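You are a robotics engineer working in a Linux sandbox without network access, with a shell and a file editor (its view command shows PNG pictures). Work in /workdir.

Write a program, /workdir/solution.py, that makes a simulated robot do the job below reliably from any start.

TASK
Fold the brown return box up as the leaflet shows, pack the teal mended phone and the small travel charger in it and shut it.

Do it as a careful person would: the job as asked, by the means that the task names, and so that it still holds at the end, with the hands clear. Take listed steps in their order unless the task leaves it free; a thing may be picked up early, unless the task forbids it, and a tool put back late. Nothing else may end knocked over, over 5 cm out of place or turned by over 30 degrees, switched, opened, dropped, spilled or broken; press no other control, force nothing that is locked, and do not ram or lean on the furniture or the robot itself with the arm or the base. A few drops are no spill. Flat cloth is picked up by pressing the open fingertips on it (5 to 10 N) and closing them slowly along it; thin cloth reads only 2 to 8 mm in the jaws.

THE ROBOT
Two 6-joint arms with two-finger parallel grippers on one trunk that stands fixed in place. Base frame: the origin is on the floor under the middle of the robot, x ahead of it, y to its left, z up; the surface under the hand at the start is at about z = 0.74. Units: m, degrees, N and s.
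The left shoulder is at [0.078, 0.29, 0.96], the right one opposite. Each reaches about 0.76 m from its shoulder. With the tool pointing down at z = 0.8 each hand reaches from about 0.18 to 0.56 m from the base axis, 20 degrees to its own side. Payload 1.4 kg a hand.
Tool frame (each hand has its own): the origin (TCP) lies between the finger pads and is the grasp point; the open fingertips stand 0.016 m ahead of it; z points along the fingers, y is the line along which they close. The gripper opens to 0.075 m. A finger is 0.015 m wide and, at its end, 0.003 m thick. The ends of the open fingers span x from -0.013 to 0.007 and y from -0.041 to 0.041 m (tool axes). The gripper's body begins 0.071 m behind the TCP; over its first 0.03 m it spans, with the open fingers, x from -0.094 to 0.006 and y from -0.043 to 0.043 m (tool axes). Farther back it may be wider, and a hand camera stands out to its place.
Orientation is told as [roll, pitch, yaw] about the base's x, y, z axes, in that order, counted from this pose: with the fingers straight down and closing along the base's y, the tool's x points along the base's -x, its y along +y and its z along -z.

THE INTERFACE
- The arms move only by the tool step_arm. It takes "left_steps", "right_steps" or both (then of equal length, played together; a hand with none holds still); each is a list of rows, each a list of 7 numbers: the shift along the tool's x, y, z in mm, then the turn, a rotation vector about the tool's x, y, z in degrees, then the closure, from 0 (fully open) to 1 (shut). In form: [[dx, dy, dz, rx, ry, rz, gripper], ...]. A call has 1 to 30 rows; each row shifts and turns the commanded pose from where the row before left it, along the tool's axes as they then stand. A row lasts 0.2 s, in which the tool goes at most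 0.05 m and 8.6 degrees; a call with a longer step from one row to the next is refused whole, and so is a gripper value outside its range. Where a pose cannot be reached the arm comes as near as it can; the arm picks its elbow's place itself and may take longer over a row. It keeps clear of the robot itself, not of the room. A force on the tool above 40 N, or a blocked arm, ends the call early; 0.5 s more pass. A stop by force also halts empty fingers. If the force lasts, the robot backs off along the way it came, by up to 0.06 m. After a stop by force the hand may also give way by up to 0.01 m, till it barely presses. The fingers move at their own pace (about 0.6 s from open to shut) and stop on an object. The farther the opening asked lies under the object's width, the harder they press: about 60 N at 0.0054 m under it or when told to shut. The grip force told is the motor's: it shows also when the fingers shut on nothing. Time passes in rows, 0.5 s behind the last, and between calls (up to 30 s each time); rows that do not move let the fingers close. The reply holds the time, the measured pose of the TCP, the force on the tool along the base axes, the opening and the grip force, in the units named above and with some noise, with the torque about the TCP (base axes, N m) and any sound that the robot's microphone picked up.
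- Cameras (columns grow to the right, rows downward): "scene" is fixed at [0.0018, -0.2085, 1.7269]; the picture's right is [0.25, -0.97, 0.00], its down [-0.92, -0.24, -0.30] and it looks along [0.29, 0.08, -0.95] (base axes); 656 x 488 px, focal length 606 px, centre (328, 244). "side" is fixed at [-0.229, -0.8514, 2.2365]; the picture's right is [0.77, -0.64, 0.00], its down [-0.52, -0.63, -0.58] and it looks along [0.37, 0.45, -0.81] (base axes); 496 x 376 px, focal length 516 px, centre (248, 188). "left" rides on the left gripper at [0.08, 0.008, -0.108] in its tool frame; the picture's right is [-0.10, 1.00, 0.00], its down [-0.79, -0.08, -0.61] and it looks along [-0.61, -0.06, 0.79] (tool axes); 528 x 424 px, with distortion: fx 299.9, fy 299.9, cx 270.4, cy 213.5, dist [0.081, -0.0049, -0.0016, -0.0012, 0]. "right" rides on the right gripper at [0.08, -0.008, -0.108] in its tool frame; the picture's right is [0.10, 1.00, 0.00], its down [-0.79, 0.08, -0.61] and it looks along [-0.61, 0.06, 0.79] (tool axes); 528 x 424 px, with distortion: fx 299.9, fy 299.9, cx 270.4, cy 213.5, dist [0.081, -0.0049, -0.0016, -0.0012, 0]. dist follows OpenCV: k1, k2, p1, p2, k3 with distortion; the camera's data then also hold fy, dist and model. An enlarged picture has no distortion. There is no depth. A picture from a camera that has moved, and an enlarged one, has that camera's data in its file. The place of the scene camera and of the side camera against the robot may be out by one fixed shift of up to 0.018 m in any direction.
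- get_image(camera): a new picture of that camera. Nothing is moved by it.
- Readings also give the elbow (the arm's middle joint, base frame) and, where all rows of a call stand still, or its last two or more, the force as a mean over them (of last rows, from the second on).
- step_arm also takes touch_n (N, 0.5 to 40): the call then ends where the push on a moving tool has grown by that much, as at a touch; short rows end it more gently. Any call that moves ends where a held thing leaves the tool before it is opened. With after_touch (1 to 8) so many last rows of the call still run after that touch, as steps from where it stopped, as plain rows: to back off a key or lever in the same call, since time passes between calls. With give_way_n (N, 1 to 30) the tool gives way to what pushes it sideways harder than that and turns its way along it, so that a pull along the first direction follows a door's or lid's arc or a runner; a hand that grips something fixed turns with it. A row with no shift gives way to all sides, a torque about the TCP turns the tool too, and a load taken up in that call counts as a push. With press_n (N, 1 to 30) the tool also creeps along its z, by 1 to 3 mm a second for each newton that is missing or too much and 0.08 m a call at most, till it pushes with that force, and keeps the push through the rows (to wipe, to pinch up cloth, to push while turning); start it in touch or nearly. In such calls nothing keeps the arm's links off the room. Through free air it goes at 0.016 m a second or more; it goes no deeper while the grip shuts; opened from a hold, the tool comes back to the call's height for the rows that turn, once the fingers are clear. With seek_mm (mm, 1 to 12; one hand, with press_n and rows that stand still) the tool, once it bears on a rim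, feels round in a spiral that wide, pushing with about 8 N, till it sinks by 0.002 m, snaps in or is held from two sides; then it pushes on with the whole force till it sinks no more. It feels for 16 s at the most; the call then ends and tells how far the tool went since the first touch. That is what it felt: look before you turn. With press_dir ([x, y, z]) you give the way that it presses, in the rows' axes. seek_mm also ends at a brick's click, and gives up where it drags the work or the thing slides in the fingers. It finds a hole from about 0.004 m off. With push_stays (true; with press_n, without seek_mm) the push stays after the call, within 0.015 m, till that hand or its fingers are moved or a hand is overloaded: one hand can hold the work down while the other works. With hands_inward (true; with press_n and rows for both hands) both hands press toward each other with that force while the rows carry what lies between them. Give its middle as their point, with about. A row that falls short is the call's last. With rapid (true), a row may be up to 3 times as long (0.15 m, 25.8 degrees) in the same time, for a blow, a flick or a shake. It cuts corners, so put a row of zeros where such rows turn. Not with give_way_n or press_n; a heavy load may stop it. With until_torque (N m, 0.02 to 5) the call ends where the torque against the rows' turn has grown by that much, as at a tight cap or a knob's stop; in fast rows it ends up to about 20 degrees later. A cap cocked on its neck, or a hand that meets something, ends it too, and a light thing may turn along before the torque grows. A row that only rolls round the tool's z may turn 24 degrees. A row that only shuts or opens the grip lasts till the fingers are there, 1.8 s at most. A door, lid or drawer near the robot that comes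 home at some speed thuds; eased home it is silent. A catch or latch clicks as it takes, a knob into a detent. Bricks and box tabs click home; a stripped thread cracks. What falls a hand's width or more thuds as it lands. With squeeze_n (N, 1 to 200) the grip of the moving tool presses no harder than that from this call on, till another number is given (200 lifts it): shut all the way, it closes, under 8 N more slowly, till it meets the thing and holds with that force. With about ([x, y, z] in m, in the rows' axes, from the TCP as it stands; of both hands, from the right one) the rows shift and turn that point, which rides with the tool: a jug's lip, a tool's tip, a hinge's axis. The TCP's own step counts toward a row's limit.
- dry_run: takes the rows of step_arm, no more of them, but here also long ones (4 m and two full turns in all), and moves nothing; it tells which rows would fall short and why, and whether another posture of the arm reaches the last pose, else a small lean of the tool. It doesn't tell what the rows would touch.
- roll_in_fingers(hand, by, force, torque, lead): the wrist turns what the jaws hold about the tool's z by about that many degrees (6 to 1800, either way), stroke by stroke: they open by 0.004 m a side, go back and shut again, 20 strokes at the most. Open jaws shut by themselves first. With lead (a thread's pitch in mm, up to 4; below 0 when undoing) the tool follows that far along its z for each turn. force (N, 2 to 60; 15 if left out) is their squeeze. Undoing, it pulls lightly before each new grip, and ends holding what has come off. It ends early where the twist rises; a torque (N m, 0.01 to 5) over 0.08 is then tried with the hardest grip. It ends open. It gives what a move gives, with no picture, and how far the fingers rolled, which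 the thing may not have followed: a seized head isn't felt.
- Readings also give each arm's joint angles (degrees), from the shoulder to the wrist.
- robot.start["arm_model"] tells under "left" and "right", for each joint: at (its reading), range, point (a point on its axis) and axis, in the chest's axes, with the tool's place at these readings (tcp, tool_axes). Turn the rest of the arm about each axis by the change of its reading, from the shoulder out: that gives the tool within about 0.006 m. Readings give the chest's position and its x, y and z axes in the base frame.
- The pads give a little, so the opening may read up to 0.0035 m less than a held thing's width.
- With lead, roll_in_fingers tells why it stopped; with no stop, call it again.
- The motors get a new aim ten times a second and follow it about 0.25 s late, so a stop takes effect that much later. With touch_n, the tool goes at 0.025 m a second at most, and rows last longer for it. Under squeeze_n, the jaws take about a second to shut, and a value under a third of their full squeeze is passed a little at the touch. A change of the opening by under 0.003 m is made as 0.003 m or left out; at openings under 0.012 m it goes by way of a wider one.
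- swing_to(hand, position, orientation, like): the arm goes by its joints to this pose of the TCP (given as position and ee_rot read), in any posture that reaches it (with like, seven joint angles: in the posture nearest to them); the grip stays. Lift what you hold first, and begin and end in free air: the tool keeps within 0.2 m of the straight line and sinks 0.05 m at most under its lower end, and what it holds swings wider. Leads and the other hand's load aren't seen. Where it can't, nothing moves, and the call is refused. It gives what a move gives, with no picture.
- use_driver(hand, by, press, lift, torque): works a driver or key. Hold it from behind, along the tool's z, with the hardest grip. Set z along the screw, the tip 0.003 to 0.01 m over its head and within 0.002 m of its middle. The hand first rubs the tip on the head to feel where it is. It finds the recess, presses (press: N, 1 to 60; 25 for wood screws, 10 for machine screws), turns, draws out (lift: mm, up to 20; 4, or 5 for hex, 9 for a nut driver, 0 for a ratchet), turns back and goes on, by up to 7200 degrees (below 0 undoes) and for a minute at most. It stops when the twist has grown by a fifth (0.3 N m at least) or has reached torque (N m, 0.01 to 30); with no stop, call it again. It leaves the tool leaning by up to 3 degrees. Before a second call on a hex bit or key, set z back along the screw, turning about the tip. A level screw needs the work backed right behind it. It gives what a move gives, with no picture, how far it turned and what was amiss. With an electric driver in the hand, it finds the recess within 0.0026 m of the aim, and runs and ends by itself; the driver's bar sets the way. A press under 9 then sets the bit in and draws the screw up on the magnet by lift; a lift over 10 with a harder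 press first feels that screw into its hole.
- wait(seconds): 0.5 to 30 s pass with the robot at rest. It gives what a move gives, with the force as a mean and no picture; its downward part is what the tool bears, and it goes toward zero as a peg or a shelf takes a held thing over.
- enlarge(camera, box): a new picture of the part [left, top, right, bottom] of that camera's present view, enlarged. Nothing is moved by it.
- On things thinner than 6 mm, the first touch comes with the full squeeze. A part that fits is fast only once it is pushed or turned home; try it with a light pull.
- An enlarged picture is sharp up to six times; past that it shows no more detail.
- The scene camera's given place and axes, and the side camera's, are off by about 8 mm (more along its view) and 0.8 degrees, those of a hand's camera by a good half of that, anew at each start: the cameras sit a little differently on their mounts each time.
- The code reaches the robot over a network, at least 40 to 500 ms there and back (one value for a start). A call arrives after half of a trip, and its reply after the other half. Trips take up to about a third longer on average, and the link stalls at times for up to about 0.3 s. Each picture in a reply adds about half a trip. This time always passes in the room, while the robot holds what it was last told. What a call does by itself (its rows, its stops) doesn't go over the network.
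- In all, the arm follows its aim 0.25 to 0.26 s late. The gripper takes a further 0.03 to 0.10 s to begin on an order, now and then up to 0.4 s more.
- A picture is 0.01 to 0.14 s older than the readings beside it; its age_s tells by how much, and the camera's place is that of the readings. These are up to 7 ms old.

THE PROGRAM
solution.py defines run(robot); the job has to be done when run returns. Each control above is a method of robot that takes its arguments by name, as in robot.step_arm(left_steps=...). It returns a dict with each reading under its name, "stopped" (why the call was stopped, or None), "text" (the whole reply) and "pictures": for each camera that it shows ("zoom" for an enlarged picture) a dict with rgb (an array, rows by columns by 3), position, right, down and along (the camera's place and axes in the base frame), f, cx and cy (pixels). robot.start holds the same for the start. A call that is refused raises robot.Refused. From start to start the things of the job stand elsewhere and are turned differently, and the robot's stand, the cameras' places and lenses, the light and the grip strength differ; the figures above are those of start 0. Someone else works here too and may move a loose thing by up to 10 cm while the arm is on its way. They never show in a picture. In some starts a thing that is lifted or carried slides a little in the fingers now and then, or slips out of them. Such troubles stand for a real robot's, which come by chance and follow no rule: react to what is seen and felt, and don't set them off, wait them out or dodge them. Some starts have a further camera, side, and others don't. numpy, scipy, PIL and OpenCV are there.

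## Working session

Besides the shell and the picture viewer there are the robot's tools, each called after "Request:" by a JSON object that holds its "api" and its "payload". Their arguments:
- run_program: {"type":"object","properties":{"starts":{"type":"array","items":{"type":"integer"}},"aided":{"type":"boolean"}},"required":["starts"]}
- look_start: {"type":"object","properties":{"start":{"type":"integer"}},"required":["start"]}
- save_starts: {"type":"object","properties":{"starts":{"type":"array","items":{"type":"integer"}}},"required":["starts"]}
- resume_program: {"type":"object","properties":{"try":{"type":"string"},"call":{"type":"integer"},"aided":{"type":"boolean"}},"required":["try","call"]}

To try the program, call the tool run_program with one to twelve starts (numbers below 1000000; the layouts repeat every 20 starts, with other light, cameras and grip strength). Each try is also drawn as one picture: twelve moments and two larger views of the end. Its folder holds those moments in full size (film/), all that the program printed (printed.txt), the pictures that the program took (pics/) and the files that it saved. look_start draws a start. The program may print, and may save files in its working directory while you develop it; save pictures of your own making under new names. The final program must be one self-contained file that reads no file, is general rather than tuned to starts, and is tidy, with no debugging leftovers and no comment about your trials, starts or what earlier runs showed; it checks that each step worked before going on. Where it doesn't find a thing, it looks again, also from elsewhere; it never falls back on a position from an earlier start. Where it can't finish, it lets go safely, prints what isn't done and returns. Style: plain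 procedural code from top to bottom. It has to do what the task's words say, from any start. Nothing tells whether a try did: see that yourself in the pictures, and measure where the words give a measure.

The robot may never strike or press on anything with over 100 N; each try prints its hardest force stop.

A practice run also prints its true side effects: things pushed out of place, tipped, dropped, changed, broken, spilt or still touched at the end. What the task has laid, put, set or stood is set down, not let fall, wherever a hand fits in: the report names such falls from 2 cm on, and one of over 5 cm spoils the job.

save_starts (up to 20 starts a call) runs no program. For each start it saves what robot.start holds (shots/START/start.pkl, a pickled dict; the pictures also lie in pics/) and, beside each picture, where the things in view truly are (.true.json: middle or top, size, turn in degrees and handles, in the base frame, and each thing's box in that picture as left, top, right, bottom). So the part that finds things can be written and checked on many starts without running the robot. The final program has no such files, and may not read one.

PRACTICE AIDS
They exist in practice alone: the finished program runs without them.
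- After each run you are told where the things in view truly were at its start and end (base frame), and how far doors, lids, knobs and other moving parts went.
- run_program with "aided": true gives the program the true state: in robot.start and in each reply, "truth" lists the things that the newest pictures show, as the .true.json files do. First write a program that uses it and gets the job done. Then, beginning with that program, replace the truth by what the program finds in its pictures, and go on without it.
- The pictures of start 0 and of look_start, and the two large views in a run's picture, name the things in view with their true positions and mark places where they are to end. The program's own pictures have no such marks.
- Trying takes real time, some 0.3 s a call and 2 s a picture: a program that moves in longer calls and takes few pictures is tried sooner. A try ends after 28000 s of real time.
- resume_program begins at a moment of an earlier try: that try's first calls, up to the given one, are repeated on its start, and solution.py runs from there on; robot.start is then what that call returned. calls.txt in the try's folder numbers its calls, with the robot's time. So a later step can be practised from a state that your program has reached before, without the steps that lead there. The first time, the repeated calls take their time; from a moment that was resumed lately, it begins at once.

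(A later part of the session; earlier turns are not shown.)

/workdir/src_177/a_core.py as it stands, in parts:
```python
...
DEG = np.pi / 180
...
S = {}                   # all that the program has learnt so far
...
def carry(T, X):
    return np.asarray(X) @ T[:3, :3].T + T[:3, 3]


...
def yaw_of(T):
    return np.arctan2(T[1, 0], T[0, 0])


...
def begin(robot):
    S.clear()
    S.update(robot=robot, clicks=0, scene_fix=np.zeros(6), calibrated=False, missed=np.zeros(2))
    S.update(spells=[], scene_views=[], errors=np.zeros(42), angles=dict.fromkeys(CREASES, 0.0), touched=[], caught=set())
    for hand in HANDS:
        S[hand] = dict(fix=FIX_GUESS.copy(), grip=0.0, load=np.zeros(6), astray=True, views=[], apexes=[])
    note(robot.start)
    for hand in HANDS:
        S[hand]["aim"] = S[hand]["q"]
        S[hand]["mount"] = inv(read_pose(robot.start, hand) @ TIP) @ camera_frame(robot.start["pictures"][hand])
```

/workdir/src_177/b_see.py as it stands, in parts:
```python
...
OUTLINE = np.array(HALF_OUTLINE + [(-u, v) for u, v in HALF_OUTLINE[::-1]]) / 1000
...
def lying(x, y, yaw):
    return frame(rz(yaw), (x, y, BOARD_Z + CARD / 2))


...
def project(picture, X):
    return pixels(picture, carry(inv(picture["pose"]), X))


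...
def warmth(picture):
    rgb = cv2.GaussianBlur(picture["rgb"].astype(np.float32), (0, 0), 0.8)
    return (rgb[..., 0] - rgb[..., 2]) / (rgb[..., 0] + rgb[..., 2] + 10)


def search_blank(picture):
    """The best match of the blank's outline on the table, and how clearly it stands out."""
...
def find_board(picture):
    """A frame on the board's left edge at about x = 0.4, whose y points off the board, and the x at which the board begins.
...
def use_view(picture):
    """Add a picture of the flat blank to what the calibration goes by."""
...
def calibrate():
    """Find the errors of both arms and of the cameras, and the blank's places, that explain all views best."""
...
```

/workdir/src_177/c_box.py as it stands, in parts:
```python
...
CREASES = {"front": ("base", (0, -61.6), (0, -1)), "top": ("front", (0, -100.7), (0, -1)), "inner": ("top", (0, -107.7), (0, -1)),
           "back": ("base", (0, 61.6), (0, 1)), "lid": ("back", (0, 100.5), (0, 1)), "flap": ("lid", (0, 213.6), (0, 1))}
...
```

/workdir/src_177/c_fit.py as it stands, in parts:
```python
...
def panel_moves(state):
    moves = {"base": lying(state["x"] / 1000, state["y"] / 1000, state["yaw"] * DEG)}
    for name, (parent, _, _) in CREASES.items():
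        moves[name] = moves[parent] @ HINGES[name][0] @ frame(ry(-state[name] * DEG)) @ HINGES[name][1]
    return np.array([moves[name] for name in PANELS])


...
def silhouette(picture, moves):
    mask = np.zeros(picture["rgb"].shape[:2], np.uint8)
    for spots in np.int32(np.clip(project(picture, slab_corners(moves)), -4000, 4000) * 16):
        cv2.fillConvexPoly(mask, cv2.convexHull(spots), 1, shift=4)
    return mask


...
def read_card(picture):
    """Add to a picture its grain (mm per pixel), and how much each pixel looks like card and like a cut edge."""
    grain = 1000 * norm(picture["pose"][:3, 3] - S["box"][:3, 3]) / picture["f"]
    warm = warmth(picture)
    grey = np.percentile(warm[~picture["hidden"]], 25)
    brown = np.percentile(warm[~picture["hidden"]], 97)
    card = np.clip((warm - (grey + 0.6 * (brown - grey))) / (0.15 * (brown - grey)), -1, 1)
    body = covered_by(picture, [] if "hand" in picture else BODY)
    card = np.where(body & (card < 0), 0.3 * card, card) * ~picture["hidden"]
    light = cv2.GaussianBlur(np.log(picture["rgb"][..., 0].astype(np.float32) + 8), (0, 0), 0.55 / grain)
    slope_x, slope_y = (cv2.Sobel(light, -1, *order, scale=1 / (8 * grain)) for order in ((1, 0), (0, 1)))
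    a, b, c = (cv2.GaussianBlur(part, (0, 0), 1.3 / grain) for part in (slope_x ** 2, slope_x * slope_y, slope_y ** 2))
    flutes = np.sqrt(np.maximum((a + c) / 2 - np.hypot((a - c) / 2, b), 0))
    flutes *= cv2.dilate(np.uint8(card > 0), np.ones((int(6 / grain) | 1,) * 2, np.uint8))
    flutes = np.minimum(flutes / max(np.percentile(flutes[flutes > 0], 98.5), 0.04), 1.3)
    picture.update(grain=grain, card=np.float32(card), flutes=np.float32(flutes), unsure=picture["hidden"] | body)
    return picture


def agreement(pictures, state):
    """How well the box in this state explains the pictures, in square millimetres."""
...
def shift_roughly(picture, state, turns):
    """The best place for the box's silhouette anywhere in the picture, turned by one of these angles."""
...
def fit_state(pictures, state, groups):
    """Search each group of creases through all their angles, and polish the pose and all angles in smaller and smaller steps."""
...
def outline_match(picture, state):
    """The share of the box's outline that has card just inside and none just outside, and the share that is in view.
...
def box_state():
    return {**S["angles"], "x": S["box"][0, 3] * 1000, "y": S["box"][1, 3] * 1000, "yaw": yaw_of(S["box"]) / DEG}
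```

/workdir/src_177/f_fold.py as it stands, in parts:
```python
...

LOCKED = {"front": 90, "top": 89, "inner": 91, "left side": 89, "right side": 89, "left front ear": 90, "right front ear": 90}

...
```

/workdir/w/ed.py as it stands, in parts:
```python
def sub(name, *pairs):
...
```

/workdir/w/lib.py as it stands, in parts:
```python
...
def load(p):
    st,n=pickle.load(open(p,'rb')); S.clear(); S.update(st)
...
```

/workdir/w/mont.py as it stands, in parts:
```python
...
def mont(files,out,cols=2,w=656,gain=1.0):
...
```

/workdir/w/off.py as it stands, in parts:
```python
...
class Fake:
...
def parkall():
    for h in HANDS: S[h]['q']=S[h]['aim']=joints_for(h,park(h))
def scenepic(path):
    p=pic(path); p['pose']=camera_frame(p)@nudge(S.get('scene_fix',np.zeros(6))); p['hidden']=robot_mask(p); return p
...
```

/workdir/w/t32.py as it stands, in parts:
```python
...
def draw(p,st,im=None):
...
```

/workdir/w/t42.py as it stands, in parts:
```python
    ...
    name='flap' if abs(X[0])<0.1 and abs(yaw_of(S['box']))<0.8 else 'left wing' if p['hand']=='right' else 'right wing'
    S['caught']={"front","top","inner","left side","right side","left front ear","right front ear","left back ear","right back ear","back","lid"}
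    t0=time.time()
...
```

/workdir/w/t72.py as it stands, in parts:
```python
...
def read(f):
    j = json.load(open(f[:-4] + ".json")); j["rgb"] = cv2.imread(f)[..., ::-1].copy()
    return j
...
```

```bash
cd /workdir && cat src/dev.py | head -150; ls runs/178_start98 runs/178_start98/pics | head -100; cat runs/178_start98/printed.txt
```

```text
# ---------------------------------------------------------------- development only
import pickle, time, os
np.set_printoptions(suppress=True, precision=1, linewidth=200)


class Counted:
    def __init__(self, robot, n=0):
        self.robot, self.n, self.start, self.Refused, self.last = robot, n, robot.start, robot.Refused, robot.start

    def __getattr__(self, name):
        def call(**kw):
            self.n += 1
            self.last = getattr(self.robot, name)(**kw)
            if S.get("forces") and name == "step_arm":
                h = S["forces"]
                print(self.n, np.array(self.last[h + "_wrist_force"]), np.array(self.last[h + "_torque"]) * 100, np.array(self.last[h + "_position"]) * 1000)
            for l in self.last["text"].splitlines():
                if "heard" in l: print(">>", self.n, l[7:30], end=" ")
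            return self.last
        return call


def ckpt(name):
    pickle.dump(({k: v for k, v in S.items() if k != "robot"}, S["robot"].n), open(f"ck_{name}.pkl", "wb"))
    open("ck.txt", "a").write(f"{name} {S['robot'].n}\n")


def restore(robot, path):
    state, n = pickle.load(open(path, "rb"))
    S.clear(); S.update(state); S["robot"] = Counted(robot, n)
    S.setdefault("missed", np.zeros(2))


def auto(robot):
    import glob
    for d in sorted(glob.glob("/workdir/runs/*_start*"), reverse=True)[:400]:
        if not os.path.exists(d + "/ck.txt") or not os.path.exists(d + "/calls.txt"): continue
        times = {l.split()[0]: float(l.split()[1]) for l in open(d + "/calls.txt") if l[0].isdigit()}
        for name, n in [l.split() for l in open(d + "/ck.txt")][::-1]:
            if abs(times.get(n, -9) - robot.start["time_s"]) < 0.2:
                state, m = pickle.load(open(f"{d}/ck_{name}.pkl", "rb"))
                if m == int(n) and all(norm(np.subtract(state["reply"][h + "_position"], robot.start[h + "_position"])) < 0.008 for h in HANDS):
                    restore(robot, f"{d}/ck_{name}.pkl")
                    return name
    raise RuntimeError("no checkpoint")


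def truth():
    return {t["name"].replace("brown return box", "").strip() or "box": t for t in S["robot"].last.get("truth", [])}


def tell(label="", *hands):
    t = truth()
    s = label
    for k, v in t.items():
        pass
    for h in hands:
        s += f" {h[0]}{np.int32(np.round(inbox_(tip(h)[:3, 3])))} w{S[h]['width'] * 1000:.0f} F{np.int32(np.round(S['reply'][h + '_wrist_force']))}"
    if "box" in t: s += " " + box_off(t)
    s += " | " + ", ".join(f"{abbr(short(k))} {v['now']:.0f}" for k, v in sorted(t.items()) if "now" in v and abs(v["now"]) > 2.9 and not any(w in k for w in S.get("mute", ["back ear"])))
    snd = {k: v for k, v in S["reply"].items() if "sound" in k or "hear" in k}
    print(s, snd or "")


def keep(name, picture):
    pickle.dump((picture, truth(), {k: S[k] for k in ("box", "angles", "gauge") if k in S}), open(f"p_{name}.pkl", "wb"))
    cv2.imwrite(f"p_{name}.png", picture["rgb"][..., ::-1])


def snap(name, r=0.15, c=None):
    c = S["box"][:3, 3] if c is None else c
    keep(name, look_closely(c + corners((-r * 700, r * 700), (-r * 700, r * 700), (0, 40))))


def short(k):
    return {"front wall": "front", "wall top": "top", "inner wall": "inner", "back wall": "back", "lid flap": "flap"}.get(k, k.replace("lid wing", "wing"))


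def cheat(name="seen"):
    """Follow the box by the truth (aided runs only)."""
    p = look_closely(spot(0, 30) + corners((-190, 190), (-190, 190), (0, 40)))
    t = truth()
    if "box" in t:
        T = lying(*t["box"]["centre"][:2], t["box"]["yaw"] * DEG)
        if "gauge" not in S: S["gauge"] = S["box"] @ inv(T)
        S["box"] = S["gauge"] @ T
    for k, v in t.items():
        if "now" in v: S["angles"][short(k)] = v["now"]
    if name:
        keep(f"{S['robot'].n:04d}_" + name.replace(" ", "_"), p); tell(f"{S['robot'].n} {name}:")


def peek(label, *hands):
    if not any(w in label for w in S.get("peeks", [])): return
    p = look(hands[0])
    t = truth()
    keep(f"{S['robot'].n}_" + label.replace(" ", "_"), p)
    tell(label, *hands)




def inbox_(p):
    return carry(inv(S["box"]), p) * 1000


def trace(hand, T):
    p = look(S["trace"] if S["trace"] in HANDS else hand)
    keep(f"{S['robot'].n}_tr", p)
    t = truth()
    print(f"w{S[hand]['width'] * 1000:.0f} g{S['reply'][hand + '_grasp_force']:.0f}", inbox_(tip(hand)[:3, 3]), inbox_(tip(hand)[:3, 3]) - inbox_(T[:3, 3]), "F", inbox_(np.array(S["reply"][hand + "_wrist_force"]) / 1000 + S["box"][:3, 3]),
          box_off(t), ", ".join(f"{short(k).replace('left ', 'L').replace('right ', 'R')} {v['now']:.0f}" for k, v in sorted(t.items()) if "now" in v and abs(v["now"]) > 2.9 and any(k.startswith(w) for w in S.get("watch", [""]))))


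def model_force(hand):
    q = S[hand]["q"]; T = true_tip(hand, q)
    J = np.array([np.r_[(true_tip(hand, q + e * 1e-5) - T)[:3, 3], rotvec(true_tip(hand, q + e * 1e-5)[:3, :3] @ T[:3, :3].T)] for e in np.eye(6)]) / 1e-5
    return inbox_(np.linalg.solve(J, STIFFNESS * (S[hand]["aim"] - q))[:3] / 1000 + S["box"][:3, 3])


def extra():
    return [l for l in S["reply"]["text"].splitlines() if not l.startswith(("left", "right", "chest", "time"))]


def abbr(k):
    return k.replace("left ", "L").replace("right ", "R").replace(" ear", "E").replace("front", "fr").replace("back", "bk")


def report(pictures, state, match, seen):
    t = truth()
    n = S["robot"].n
    line = f"{n} {str(S.get('what'))[:6]}" + f" m{match * 100:.0f}/{seen * 100:.0f}" * int(match < 0.96 or seen < 0.75) + f" {state['x']:.0f},{state['y']:.0f},{state['yaw']:.0f}"
    if "box" in t and "gauge" in S:
        T = S["gauge"] @ lying(*t["box"]["centre"][:2], t["box"]["yaw"] * DEG)
        e = np.array([state['x'] - T[0, 3] * 1000, state['y'] - T[1, 3] * 1000, wrap(state['yaw'] * DEG - yaw_of(T)) / DEG])
        if np.abs(e).max() > 1.6: line += f" ERR {e}"
        if t["box"]["tilt"]: line += f" TILT {t['box']['tilt']}"
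    now = {short(k): v["now"] for k, v in t.items() if "now" in v}
    old = S.get("before", state)
    for k in CREASES:
        off = k in now and abs(now[k] - state[k]) > (7 if k not in S["caught"] else 12)
        if off or abs(state[k] - old[k]) > 6 and k not in S["caught"]:
            line += f" {abbr(k)} {state[k]:.0f}" + (f"({now[k]:.0f}{'!' * off})" if k in now else "")
    print(line)
    for i, p in enumerate(pictures):
        name = f"{n:04d}_{i}_" + re.sub(r"\W", "_", str(S.get("what")))[:12]
        p = {k: v for k, v in p.items() if k not in ("card", "flutes", "unsure")}
        pickle.dump((p, t, dict({k: S[k] for k in ("box", "angles", "gauge", "touched", "caught", "before") if k in S}, state=state)), open(f"p_{name}.pkl", "wb"))
runs/178_start98:
calls.txt
film
film.png
pics
printed.txt
solution.py

runs/178_start98/pics:
000_left.json
000_left.png
000_right.json
000_right.png
000_scene.json
000_scene.png
000_side.json
000_side.png
003_scene.json
003_scene.png
004_zoom.json
004_zoom.png
006_left.json
006_left.png
009_left.json
009_left.png
011_left.json
011_left.png
014_left.json
014_left.png
016_left.json
016_left.png
019_left.json
019_left.png
021_left.json
021_left.png
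024_zoom.json
024_zoom.png
027_right.json
027_right.png
030_right.json
030_right.png
032_right.json
032_right.png
035_right.json
035_right.png
037_right.json
037_right.png
040_right.json
040_right.png
042_right.json
042_right.png
045_zoom.json
045_zoom.png
047_zoom.json
047_zoom.png
048_zoom.json
048_zoom.png
049_zoom.json
049_zoom.png
050_zoom.json
050_zoom.png
051_zoom.json
051_zoom.png
078_zoom.json
078_zoom.png
131_zoom.json
131_zoom.png
202_zoom.json
202_zoom.png
227_zoom.json
227_zoom.png
344_zoom.json
344_zoom.png
345_zoom.json
345_zoom.png
346_zoom.json
346_zoom.png
347_zoom.json
347_zoom.png
348_zoom.json
348_zoom.png
369_zoom.json
369_zoom.png
465_zoom.json
465_zoom.png
485_zoom.json
485_zoom.png
529_zoom.json
529_zoom.png
530_zoom.json
530_zoom.png
531_zoom.json
531_zoom.png
534_left.json
534_left.png
538_zoom.json
538_zoom.png
539_zoom.json
539_zoom.png
542_right.json
Stopped: the box is not to be made out. Not done: raise the back wall, fold the lid's flap, fold the left wing, fold the right wing, pack the phone, pack the charger, shut the lid.
```

```bash
cd /workdir && python3 w/mont.py 3 1500 1 runs/178_start98/pics/529_zoom.png runs/178_start98/pics/530_zoom.png runs/178_start98/pics/531_zoom.png runs/178_start98/pics/534_left.png runs/178_start98/pics/538_zoom.png runs/178_start98/pics/539_zoom.png; cat w/mont.py; cat w/t52.py
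```

```text
import sys,cv2,numpy as np
def mont(files,out,cols=2,w=656,gain=1.0):
    ims=[]
    for f in files:
        im=cv2.imread(f) if isinstance(f,str) else f
        h=int(w*0.78)
        s=min(w/im.shape[1],h/im.shape[0]); im=cv2.resize(im,None,fx=s,fy=s,interpolation=cv2.INTER_AREA if s<1 else cv2.INTER_CUBIC)
        if gain!=1: im=(255*(im/255.)**(1/gain)).astype(np.uint8)
        c=np.zeros((h,w,3),np.uint8); c[:im.shape[0],:im.shape[1]]=im[:h,:w]
        if isinstance(f,str): cv2.putText(c,f.split('/')[-1][:-4],(4,16),0,.55,(0,255,255),1,cv2.LINE_AA)
        ims.append(c)
    while len(ims)%cols: ims.append(0*ims[0])
    cv2.imwrite(out,np.vstack([np.hstack(ims[i:i+cols]) for i in range(0,len(ims),cols)]))
if __name__=='__main__':
    mont(sys.argv[4:],'/workdir/w/m.png',int(sys.argv[1]),int(sys.argv[2]),float(sys.argv[3]))
exec(open('/workdir/w/t32.py').read().split("if __name__")[0])
ims=[]
for f in sys.argv[1:]:
    p,t,s=pickle.load(open(f'/workdir/runs/{f}.pkl','rb')); S.update(s); read_card(p); st=s['state']
    print(f,np.array(outline_match(p,st)))
    ims+=[draw(p,st),draw(p,st,np.repeat(np.uint8(np.clip(p['flutes'],0,1)*100+(p['card']+1)*70)[...,None],3,2))]
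mont(ims,'/workdir/w/m.png',4,450,1.0)
```

```bash
cd /workdir && python3 w/mont.py 3 520 1 runs/178_start98/pics/003_scene.png runs/178_start98/pics/485_zoom.png runs/178_start98/pics/529_zoom.png runs/178_start98/pics/531_zoom.png runs/178_start98/pics/534_left.png  runs/178_start98/pics/539_zoom.png; cat w/t32.py | head -40; cat runs/178_start98/pics/531_zoom.json; sed -n 150,232p src/dev.py
```

```text
exec(open('/workdir/w/off.py').read())
sys.path.insert(0,'/workdir/w'); from mont import mont
import time
def short(k):
    return {"front wall": "front", "wall top": "top", "inner wall": "inner", "back wall": "back", "lid flap": "flap"}.get(k, k.replace("lid wing", "wing"))
def draw(p,st,im=None):
    im=p['rgb'][...,::-1].copy() if im is None else im
    m=panel_moves(st); k=2
    im=cv2.resize(im,None,fx=k,fy=k,interpolation=cv2.INTER_CUBIC)
    cs,_=cv2.findContours(silhouette(p,m),cv2.RETR_EXTERNAL,cv2.CHAIN_APPROX_NONE)
    cv2.polylines(im,[c*k for c in cs],True,(0,255,0),1)
    for s_,f in zip(*ribbons(p,m)):
        if f>0: cv2.circle(im,tuple(np.int32(s_*k+k/2)),1,(0,0,255),-1)
    c=project(p,slab_corners(m)).reshape(-1,2)*k; a=np.maximum(c.min(0)-25,0).astype(int); b=(c.max(0)+25).astype(int)
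    return im[a[1]:b[1],a[0]:b[0]]
if __name__=='__main__':
  ims=[]
  for f in sys.argv[1:]:
    p,t,s=pickle.load(open(f'/workdir/runs/{f}.pkl','rb')); S.update(s)
    t0=time.time(); read_card(p); st=box_state(); true=dict(st)
    st=shift_roughly(p,{**st,'x':st['x']+12,'y':st['y']-9,'yaw':st['yaw']+5},range(-15,16,3))
    groups=[(n,) for n in CREASES if true[n]>20 and n not in('front','top','inner')]
    st=fit_state([p],st,groups)
    print(f,f'{time.time()-t0:.1f}s',np.array(outline_match(p,st))*100,np.array([st[k]-true[k] for k in ('x','y','yaw')]),{k.replace('left ','L').replace('right ','R'):(round(st[k]),round(true[k])) for k in CREASES if abs(st[k]-true[k])>3 and k in map(short,t)})
    ims+=[draw(p,st),draw(p,st,np.repeat(np.uint8(np.clip(p['flutes'],0,1)*200+(p['card']>0)*50)[...,None],3,2))]
  mont(ims,'/workdir/w/m.png',4,380,1.0)
{"position": [0.722, 0.4754, 1.5367], "right": [-0.8823, 0.4706, 0.0], "down": [0.3635, 0.6815, -0.6352], "along": [-0.299, -0.5604, -0.7724], "f": 1519.3, "cx": 105.3, "cy": 162.8, "age_s": 0.116}        pickle.dump((p, t, dict({k: S[k] for k in ("box", "angles", "gauge", "touched", "caught", "before") if k in S}, state=state)), open(f"p_{name}.pkl", "wb"))
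        cv2.imwrite(f"p_{name}.png", p["rgb"][..., ::-1])


def gauge():
    look_at_blank()
    t = truth()
    if "box" in t: S["gauge"] = S["box"] @ inv(lying(*t["box"]["centre"][:2], t["box"]["yaw"] * DEG))


def box_off(t):
    if "box" not in t or "gauge" not in S: return ""
    D = inv(S["box"]) @ S["gauge"] @ lying(*t["box"]["centre"][:2], t["box"]["yaw"] * DEG)
    return f"box{D[0, 3] * 1000:+.0f}{D[1, 3] * 1000:+.0f}{yaw_of(D) / DEG:+.0f}t{t['box']['tilt']}"


def polar(hand, H, label):
    if not S.get("trace"):
        return print(label, end=" ")
    keep(f"{S['robot'].n}_tr", look(hand))
    t = {short(k): v for k, v in truth().items()}
    name = S["touched"][-1][0]
    q = S[hand]["q"]; T = true_tip(hand, q)
    J = np.array([np.r_[(true_tip(hand, q + e * 1e-5) - T)[:3, 3], rotvec(true_tip(hand, q + e * 1e-5)[:3, :3] @ T[:3, :3].T)] for e in np.eye(6)]) / 1e-5
    rest = (S[hand]["aim"] - q - S[hand]["load"]) / friction(hand, q)
    if name in t:
        a = t[name]["now"] * DEG
        c = carry(inv(H), carry(S["gauge"], t[name]["centre"])) * 1000
        half = 19.7 if "side" in name else 15.8
        p = carry(inv(H), tip(hand)[:3, 3]) * 1000
        root = c - half * np.array([np.cos(a), 0, np.sin(a)])
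        label += f" true {a / DEG:.0f} r{(p - root) @ (np.cos(a), 0, np.sin(a)):.0f} n{(p - root) @ (-np.sin(a), 0, np.cos(a)):.0f} root {root[0]:.0f},{root[2]:.0f}"
    print(label)


def where():
    import traceback
    return "/".join(f"{f.name[:9]}:{f.lineno}" if i == 0 else f.name[:9] for i, f in enumerate(
        [f for f in traceback.extract_stack()[::-1] if f.name not in ("where", "log", "send", "follow", "go", "settle", "<lambda>", "travel", "come_to")][:2]))


def log(aims, was):
    with open("log.pkl", "ab") as f:
        for h in aims:
            pickle.dump((S["robot"].n, h, where(), np.array(aims[h]), was[h], S[h]["q"], S[h]["load"], S[h].get("goal"), S[h]["fix"], S["reply"][h + "_wrist_force"]), f)


def to_file(f):
    import contextlib
    def g(*a):
        if not S.get("tofile") or a[0] == "blocked": return f(*a)
        with open("trace.txt", "a") as out, contextlib.redirect_stdout(out):
            if f.__name__ != "peek": print(S["robot"].n, end=" ")
            return f(*a)
    return g


peek, polar, trace = to_file(peek), to_file(polar), to_file(trace)


def setup():
    gauge()
    ckpt("cal")
    S["peeks"] = ["blocked", "snag", "press on", "rocked", "let go", "tak"]
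    S["mute"] = ["back ear", "inner"]
    S["tofile"] = True
    S["traces"] = {"shut the lid": "left"}
    S["watch"] = ["back", "lid", "wing"]


def job(first, last=None):
    names = [s[0] for s in STEPS]
    pick = lambda w: next(i for i, n in enumerate(names) if w in n)
    try:
        for what, done, step in STEPS[pick(first):pick(last) + 1 if last else None]:
            S["trace"] = S.get("traces", {}).get(what)
            until(what, done, step)
    except Unfinished as trouble:
        print("NOT DONE:", trouble)


def wrap(a):
    return (a + np.pi) % (2 * np.pi) - np.pi
```

View /workdir/w/m.png

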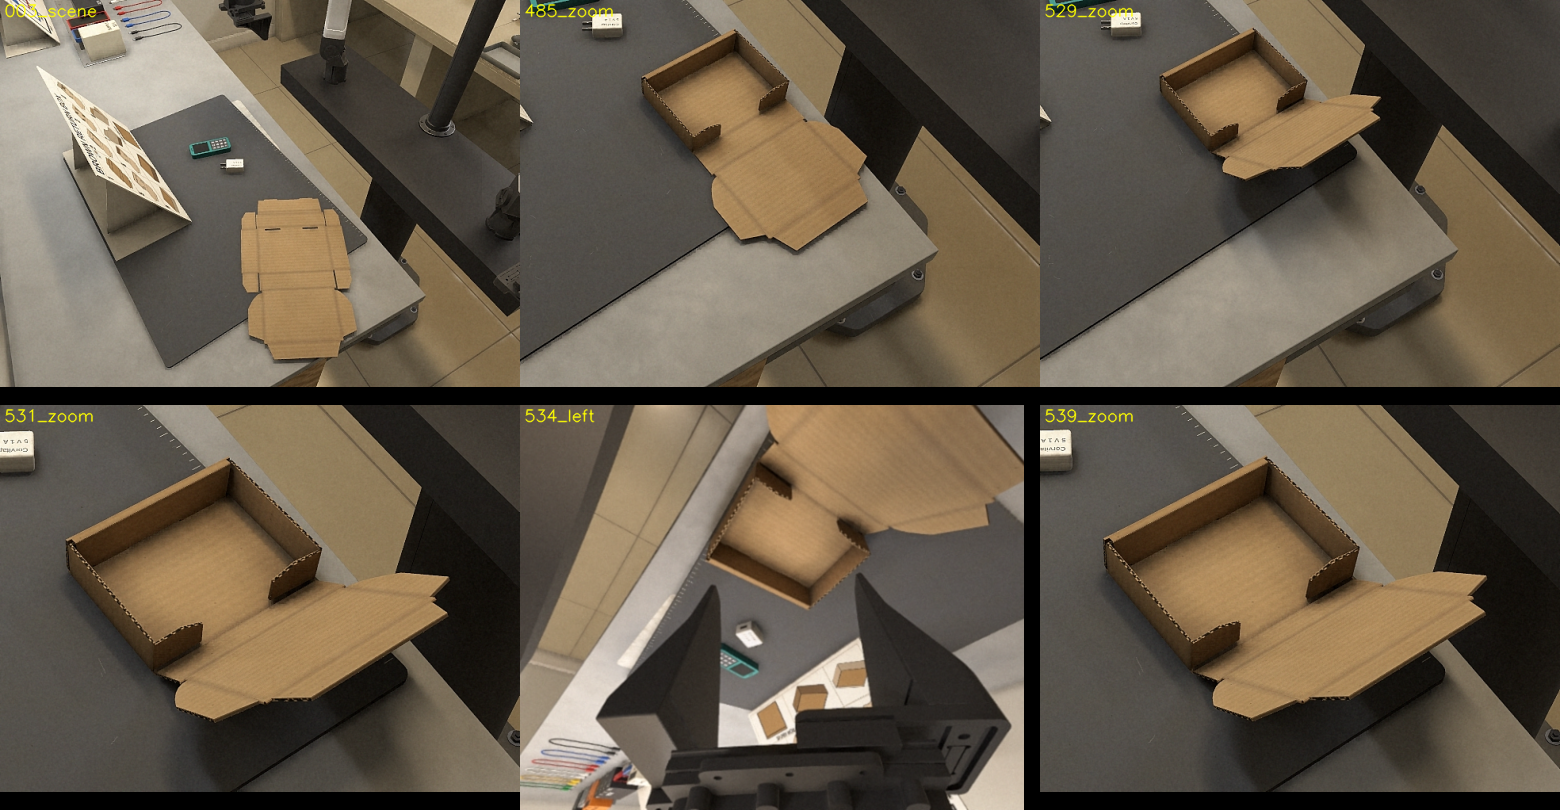

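```bash
cd /workdir && cat w/off.py; grep -n "def raise_back" -A32 src/f_fold.py src/g_lid.py | head -60; sed -n 480,545p runs/178_start98/calls.txt | cut -c1-100 | tail -22
```

```text
import json,pickle,sys,numpy as np,cv2
for f in ("a_core","b_see","c_box","c_fit","d_move","f_fold","g_lid","h_things","e_cal"): exec(open(f'/workdir/src/{f}.py').read())
np.set_printoptions(suppress=True, precision=1, linewidth=200)
def pic(path):
    p=json.load(open(path+'.json')); p['rgb']=cv2.imread(path+'.png')[...,::-1].copy(); return p
class Fake:
    def __init__(s,n): s.start=pickle.load(open(f'/workdir/shots/{n%20}/start.pkl','rb'))
def handpic(path,hand):
    p=pic(path); T=camera_frame(p)@inv(S[hand]['mount'])@inv(TIP)
    S[hand]['q']=S[hand]['aim']=inverse(hand,T)
    p.update(hand=hand,q=S[hand]['q'],side=0*S[hand]['q'],width=.0749); p['pose']=hand_camera(hand,p['q'],p['side']); p['hidden']=robot_mask(p); return p
def parkall():
    for h in HANDS: S[h]['q']=S[h]['aim']=joints_for(h,park(h))
def scenepic(path):
    p=pic(path); p['pose']=camera_frame(p)@nudge(S.get('scene_fix',np.zeros(6))); p['hidden']=robot_mask(p); return p
def outline_on(p,T,im=None,c=(0,255,0)):
    im=p['rgb'][...,::-1].copy() if im is None else im
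    cv2.polylines(im,[np.int32(project(p,carry(T,np.c_[OUTLINE,0*OUTLINE[:,0]]))*8)],True,c,1,cv2.LINE_AA,3); return im
src/g_lid.py:23:def raise_back():
src/g_lid.py-24-    """Break the back crease by lifting the tray while the back wall is pinned, then swing that wall upright with the lid on it.
src/g_lid.py-25-    The fingertips slide down the lid as it rises, so that the lid's own crease takes little of the bend."""
src/g_lid.py-26-    hold = take_front(0.02, 12)
src/g_lid.py-27-    H = crease("back")
src/g_lid.py-28-    out = heading(H[:3, 0])
src/g_lid.py-29-    expect({"back": 38}, ("back", "lid"))
src/g_lid.py-30-    pin("left", spot(22, 75, 1.4), leans_of("left", out, (50, 45)), 22)
src/g_lid.py-31-    lifts = [tray_lifted(angle) @ hold for angle in np.linspace(0, 25, 12)]
src/g_lid.py-32-    track("right", lifts, [(UP * min(i, 2), None) for i in range(len(lifts))], most=4)
src/g_lid.py-33-    peek("broken", "left", "right")  # dev
src/g_lid.py-34-    ease_off("right", lifts[::-1])
src/g_lid.py-35-    unpin("left")
src/g_lid.py-36-    follow("right", lifts[:1] * 3, downward([4] * 3))
src/g_lid.py-37-    peek("unpinned", "left", "right")  # dev
src/g_lid.py-38-    angles = np.r_[np.arange(2, 20, 3), np.arange(20, 44, 2), np.arange(44, 105, 4), 104]
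src/g_lid.py-39-    radii = np.interp(angles, (2, 20, 42, 60), (0.172, 0.16, 0.097, 0.082))
src/g_lid.py-40-
src/g_lid.py-41-    def plan(R, flatter):
src/g_lid.py-42-        turns = np.interp(angles, (8, 32, 60, 104), (0, flatter, flatter, 0))
src/g_lid.py-43-        return [touching(R, carry(H, (0.205, 0, 0.001)), -UP)] + [
src/g_lid.py-44-            arc(H, rot(H[:3, 1] * turn * DEG) @ R, [angle], radius)[0][0] for angle, radius, turn in zip(angles, radii, turns)]
src/g_lid.py-45-
src/g_lid.py-46-    start, *poses = best_of("left", (plan(R, flatter) for flatter in (16, 8) for R in leans_of("left", out, (52, 45))))
src/g_lid.py-47-    come_to("left", start, 1.0)
src/g_lid.py-48-    go("left", poses[0], pace=0.008)
src/g_lid.py-49-    follow("left", poses[1:], rest=2)
src/g_lid.py-50-    peek("back up", "left", "right")  # dev
src/g_lid.py-51-    follow("left", poses[:9:-1])
src/g_lid.py-52-    go("left", drawn_back(tip("left"), 0.06))
src/g_lid.py-53-    release_front()
src/g_lid.py-54-    withdraw("left")
src/g_lid.py-55-
480 715.3 s swing_to
481 715.4 s enlarge
482 716.9 s enlarge
483 719.3 s enlarge
484 722.4 s step_arm
485 723.4 s step_arm
486 723.5 s get_image
487 724.3 s step_arm
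488 727.6 s step_arm
489 728.4 s swing_to
490 731.0 s enlarge
491 733.6 s enlarge
492 736.9 s step_arm
493 737.9 s step_arm
494 738.1 s get_image
495 739.0 s step_arm
496 742.4 s step_arm
497 743.2 s swing_to
```

```bash
cd /workdir && cat > w/t90.py <<'EOF'
exec(open('/workdir/w/t32.py').read().split("if __name__")[0])
d='/workdir/runs/178_start98/pics/'
begin(Fake(98)); parkall()
S['scene']=scenepic(d+'003_scene')
_,S['box']=search_blank(S['scene']); S['spells'].append(S['box'])
use_view(scenepic(d+'004_zoom')); calibrate(); S['calibrated']=True
S['edge'],S['near']=find_board(S['scene']); print(S['box'][:3,3]*1000,S['edge'][:3,3]*1000,yaw_of(S['edge'])/DEG,S['near'])
S['box']=lying(.357,-.016,5*DEG)
S['angles'].update({'front':90,'top':90,'inner':90,'left side':90,'right side':90,'left front ear':90,'right front ear':90,'left back ear':70,'right back ear':70})
S['caught']={'front','top','inner','left side','right side','left front ear','right front ear'}
ims=[]
p=read_card(scenepic(d+'485_zoom'))
st=fit_state([p],shift_roughly(p,box_state(),range(-24,25,3)),[('left back ear',),('right back ear',)])
print({k:round(v) for k,v in st.items()},outline_match(p,st))
def show(p,st): 
    ims.extend([draw(p,st),draw(p,st,np.repeat(np.uint8(np.clip(p['flutes'],0,1)*100+(p['card']+1)*70)[...,None],3,2))])
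show(p,st)
S['box']=lying(st['x']/1000,st['y']/1000,st['yaw']*DEG); S['angles']={n:st[n] for n in CREASES}
before=box_state(); S['angles']['back']=38
for f in ('529_zoom','531_zoom','539_zoom'):
  p=read_card(scenepic(d+f))
  for g in (box_state(),):
    st=fit_state([p],shift_roughly(p,g,range(-24,25,3)),[('back','lid')])
    print(f,{k:round(v) for k,v in st.items()},outline_match(p,st),agreement([p],st))
    show(p,st)
mont(ims,'/workdir/w/m.png',4,400,1.0)
EOF
python3 w/t90.py; grep -n "caught" src/*.py | grep -v "^src/dev"
```

```text
[424.   70.4 747.4] [399.9 150.6 746. ] 5.801103522653991 0.2523161633957007
{'front': 90, 'top': 90, 'inner': 90, 'back': 0, 'lid': 0, 'flap': 0, 'left side': 90, 'left front ear': 90, 'left back ear': 94, 'left wing': 0, 'right side': 90, 'right front ear': 90, 'right back ear': 90, 'right wing': 0, 'x': 355, 'y': -29, 'yaw': 6} (np.float64(0.9976477506615701), np.float64(0.9997059688326962))
529_zoom {'front': 90, 'top': 90, 'inner': 90, 'back': 30, 'lid': 13, 'flap': 0, 'left side': 90, 'left front ear': 90, 'left back ear': 82, 'left wing': 0, 'right side': 90, 'right front ear': 90, 'right back ear': 80, 'right wing': 0, 'x': 356, 'y': -36, 'yaw': 6} (np.float64(0.867461430575035), np.float64(0.9996493688639552)) 38291.28553575125
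531_zoom {'front': 90, 'top': 90, 'inner': 90, 'back': 63, 'lid': 0, 'flap': 0, 'left side': 90, 'left front ear': 90, 'left back ear': 93, 'left wing': 0, 'right side': 90, 'right front ear': 90, 'right back ear': 90, 'right wing': 0, 'x': 355, 'y': -30, 'yaw': 6} (np.float64(0.6818181818181819), np.float64(0.999838813668601)) 7482.894022596154
539_zoom {'front': 90, 'top': 90, 'inner': 90, 'back': 62, 'lid': 0, 'flap': 0, 'left side': 90, 'left front ear': 90, 'left back ear': 94, 'left wing': 0, 'right side': 90, 'right front ear': 90, 'right back ear': 90, 'right wing': 0, 'x': 356, 'y': -29, 'yaw': 5} (np.float64(0.6715069377218458), np.float64(0.999838657631494)) 7794.406948351445
src/a_core.py:413:    S.update(spells=[], scene_views=[], errors=np.zeros(42), angles=dict.fromkeys(CREASES, 0.0), touched=[], caught=set())
src/c_fit.py:125:    free = [name for name in CREASES if name in searched or state[name] > 15 and name not in S["caught"]]
src/d_move.py:189:    return width + 0.014 if "front" in S["caught"] and S[hand]["grip"] == 1 else max(width + 0.014, 0.055)
src/d_move.py:254:            S["touched"] += [(name,) for name in CREASES if S["angles"][name] > 0 and name not in S["caught"] and (name,) not in S["touched"]]
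src/f_fold.py:456:            S["caught"], S["touched"] = set(LOCKED), []
src/h_things.py:59:    for x, y in [S["box"][:2, 3]] * bool(S["caught"]) + [(0.32, -0.25), (0.48, -0.25), (0.46, -0.05), (0.32, 0.0)]:
src/i_run.py:108:    ("press home the tabs", lambda: "front" in S["caught"], press_front_again),
```

View /workdir/w/m.png

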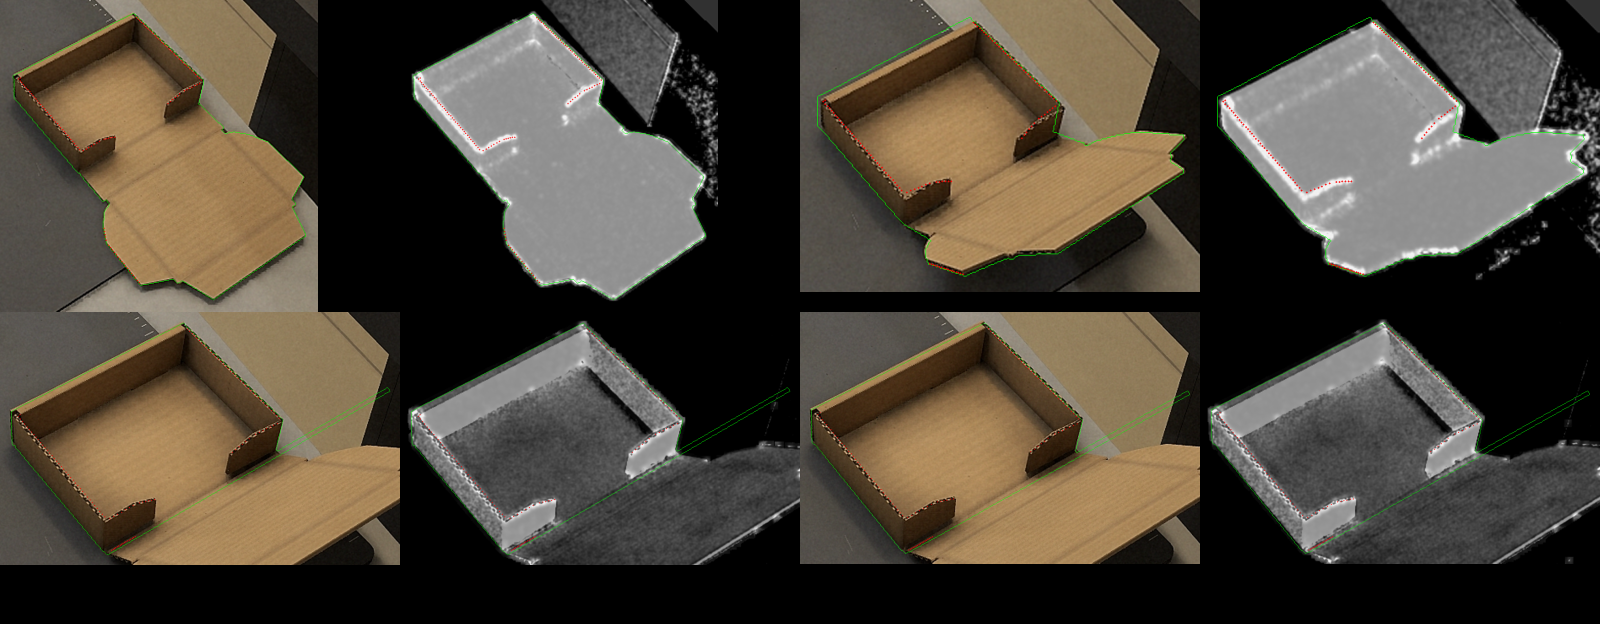

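```bash
cd /workdir && cat w/t83.py; for d in runs/17[0-6]_start* runs/16[0-9]_start*; do n=$(ls $d/p_*_0_*.pkl 2>/dev/null | wc -l); c=$(ls $d/ck_cal.pkl 2>/dev/null | wc -l); [ $c -gt 0 ] && echo -n "$(basename $d):$n "; done
```

```text
import sys,pickle,glob,re
sys.path.insert(0,'/workdir')
from solution import *
for d in sorted(glob.glob('/workdir/runs/171_*')):
    st,_=pickle.load(open(d+'/ck_cal.pkl','rb'))
    out=[]
    for f in sorted(glob.glob(d+'/p_0[0-9][0-9][0-9]_0_*.pkl')):
        p,t,s=pickle.load(open(f,'rb')); S.update(st); S.update(s); read_card(p)
        out.append(outline_match(p,s['state']))
    print(d[-2:], np.int32(np.array(out).min(0)*100))
171_start42:17 171_start52:17 171_start53:19 171_start54:17 171_start55:17 171_start56:17 171_start57:18 171_start58:18 171_start59:18 171_start60:19 171_start61:23 171_start64:17 172_start62:19 172_start63:32 172_start65:18 172_start66:16 172_start67:17 172_start68:21 172_start69:18 172_start70:16 172_start71:17 172_start73:12 172_start75:17 172_start79:17 160_start22:5 160_start25:5 160_start27:18 160_start28:17 160_start30:4 160_start31:19 160_start34:8 160_start39:16 161_start22:6 161_start25:6 161_start27:4 161_start30:3 161_start31:4 161_start32:4 161_start34:4 161_start39:5 162_start25:4 162_start27:5 162_start34:4 164_start42:18 164_start43:18 164_start45:18 164_start47:18 164_start50:18 164_start51:17 164_start52:23 164_start53:17 164_start57:26 164_start59:21 
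```

```bash
cd /workdir && cat > w/t91.py <<'EOF'
import sys,pickle,glob,re
exec(open('/workdir/w/off.py').read())
for d in sorted(glob.glob('/workdir/runs/17[12]_*')):
    st,_=pickle.load(open(d+'/ck_cal.pkl','rb')); S.update(st)
    sc=S['scene']; w=warmth(sc); m=np.zeros(w.shape,np.uint8)
    cv2.fillPoly(m,[np.int32(project(sc,carry(S['spells'][0],np.c_[OUTLINE,0*OUTLINE[:,0]])))],1)
    ring=cv2.dilate(m,np.ones((21,21),np.uint8))-cv2.dilate(m,np.ones((7,7),np.uint8))
    c0=np.median(w[(m>0)&~sc['hidden']]); g0=np.median(w[(ring>0)&~sc['hidden']])
    out=[]
    for f in sorted(glob.glob(d+'/p_0[0-9][0-9][0-9]_0_*.pkl')):
        p,t,s=pickle.load(open(f,'rb')); S.update(s)
        warm=warmth(p); ok=~p['hidden']
        grey,brown=np.percentile(warm[ok],[25,97]); thr=grey+.6*(brown-grey)
        sil=cv2.erode(silhouette(p,panel_moves(s['state'])),np.ones((9,9),np.uint8))>0
        if (sil&ok).sum()<100: continue
        out.append(np.r_[grey,thr,np.percentile(warm[sil&ok],[5,50]),brown])
    o=(np.array(out)-g0)/(c0-g0)*100
    print(d[-2:],f'{g0:.2f} {c0:.2f} |', ' '.join(f'{n} {a:.0f}..{b:.0f}' for n,a,b in zip(('grey','thr','p5','p50','brown'),o.min(0),o.max(0))))
EOF
python3 w/t91.py
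```

```text
42 0.02 0.25 | grey -3..0 thr 63..69 p5 -57..105 p50 101..116 brown 105..117
52 0.06 0.29 | grey -3..2 thr 62..70 p5 -20..100 p50 100..115 brown 105..118
53 -0.04 0.20 | grey -1..1 thr 63..82 p5 -5..99 p50 100..105 brown 104..138
54 0.01 0.24 | grey -4..4 thr 62..73 p5 -52..104 p50 100..118 brown 104..119
55 0.02 0.24 | grey -4..1 thr 63..72 p5 -61..104 p50 101..118 brown 106..120
56 0.06 0.28 | grey -4..0 thr 62..71 p5 -42..106 p50 101..118 brown 104..119
57 0.04 0.27 | grey -2..2 thr 64..72 p5 -41..105 p50 101..118 brown 106..119
58 0.03 0.25 | grey -8..-2 thr 61..71 p5 -33..100 p50 101..117 brown 105..120
59 -0.01 0.22 | grey -3..3 thr 62..69 p5 -45..105 p50 100..116 brown 105..117
60 0.05 0.28 | grey -3..4 thr 64..77 p5 -35..100 p50 101..117 brown 106..129
61 0.03 0.25 | grey -8..0 thr 60..70 p5 -29..101 p50 100..117 brown 104..121
64 0.04 0.26 | grey -8..-1 thr 62..69 p5 -42..105 p50 100..117 brown 107..119
62 -0.00 0.23 | grey -3..5 thr 63..70 p5 -35..100 p50 101..116 brown 104..118
63 0.01 0.23 | grey -10..-4 thr 59..65 p5 93..96 p50 98..107 brown 103..112
65 0.01 0.23 | grey -5..3 thr 64..71 p5 -33..104 p50 101..115 brown 106..122
66 0.08 0.30 | grey -5..1 thr 65..70 p5 -46..105 p50 101..117 brown 110..119
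67 0.06 0.29 | grey -9..0 thr 61..67 p5 -23..100 p50 101..116 brown 105..118
68 0.03 0.26 | grey 1..4 thr 62..70 p5 96..101 p50 100..109 brown 103..116
69 0.02 0.25 | grey -3..1 thr 63..71 p5 -50..107 p50 101..117 brown 106..119
70 0.04 0.27 | grey -5..-1 thr 62..69 p5 -24..99 p50 101..114 brown 107..117
71 -0.01 0.23 | grey -2..1 thr 63..70 p5 -60..108 p50 100..117 brown 104..118
73 0.04 0.26 | grey -1..5 thr 64..72 p5 34..102 p50 101..110 brown 106..117
75 -0.00 0.23 | grey -4..1 thr 64..72 p5 -59..105 p50 101..117 brown 106..119
79 0.01 0.25 | grey -4..4 thr 64..69 p5 -16..103 p50 101..116 brown 106..118
```

```bash
cd /workdir && cat > w/e1.py <<'EOF'
from ed import *
sub("c_fit.py",('''    brown = np.percentile(warm[~picture["hidden"]], 97)
''','''    brown = min(np.percentile(warm[~picture["hidden"]], 97), grey + 0.27)      # card in the shade looks browner than the rest
'''))
EOF
PYTHONPATH=w python3 w/e1.py; python3 w/t90.py | cut -c1-420
```

```text
[424.   70.4 747.4] [399.9 150.6 746. ] 5.801103522653991 0.2523161633957007
{'front': 90, 'top': 90, 'inner': 90, 'back': 0, 'lid': 0, 'flap': 0, 'left side': 90, 'left front ear': 90, 'left back ear': 94, 'left wing': 0, 'right side': 90, 'right front ear': 90, 'right back ear': 90, 'right wing': 0, 'x': 355, 'y': -29, 'yaw': 6} (np.float64(0.9976477506615701), np.float64(0.9997059688326962))
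529_zoom {'front': 90, 'top': 90, 'inner': 90, 'back': 30, 'lid': 13, 'flap': 0, 'left side': 90, 'left front ear': 90, 'left back ear': 82, 'left wing': 0, 'right side': 90, 'right front ear': 90, 'right back ear': 80, 'right wing': 0, 'x': 356, 'y': -36, 'yaw': 6} (np.float64(0.867461430575035), np.float64(0.9996493688639552)) 38291.28553575125
531_zoom {'front': 90, 'top': 90, 'inner': 90, 'back': 30, 'lid': 12, 'flap': 0, 'left side': 90, 'left front ear': 90, 'left back ear': 94, 'left wing': 0, 'right side': 90, 'right front ear': 90, 'right back ear': 90, 'right wing': 0, 'x': 356, 'y': -38, 'yaw': 6} (np.float64(0.7566486232054601), np.float64(0.9998823252530007)) 36834.2305673631
539_zoom {'front': 90, 'top': 90, 'inner': 90, 'back': 30, 'lid': 12, 'flap': 0, 'left side': 90, 'left front ear': 90, 'left back ear': 94, 'left wing': 0, 'right side': 90, 'right front ear': 90, 'right back ear': 90, 'right wing': 0, 'x': 356, 'y': -38, 'yaw': 6} (np.float64(0.7577544521759642), np.float64(0.9998820615638636)) 36896.82893963809
```

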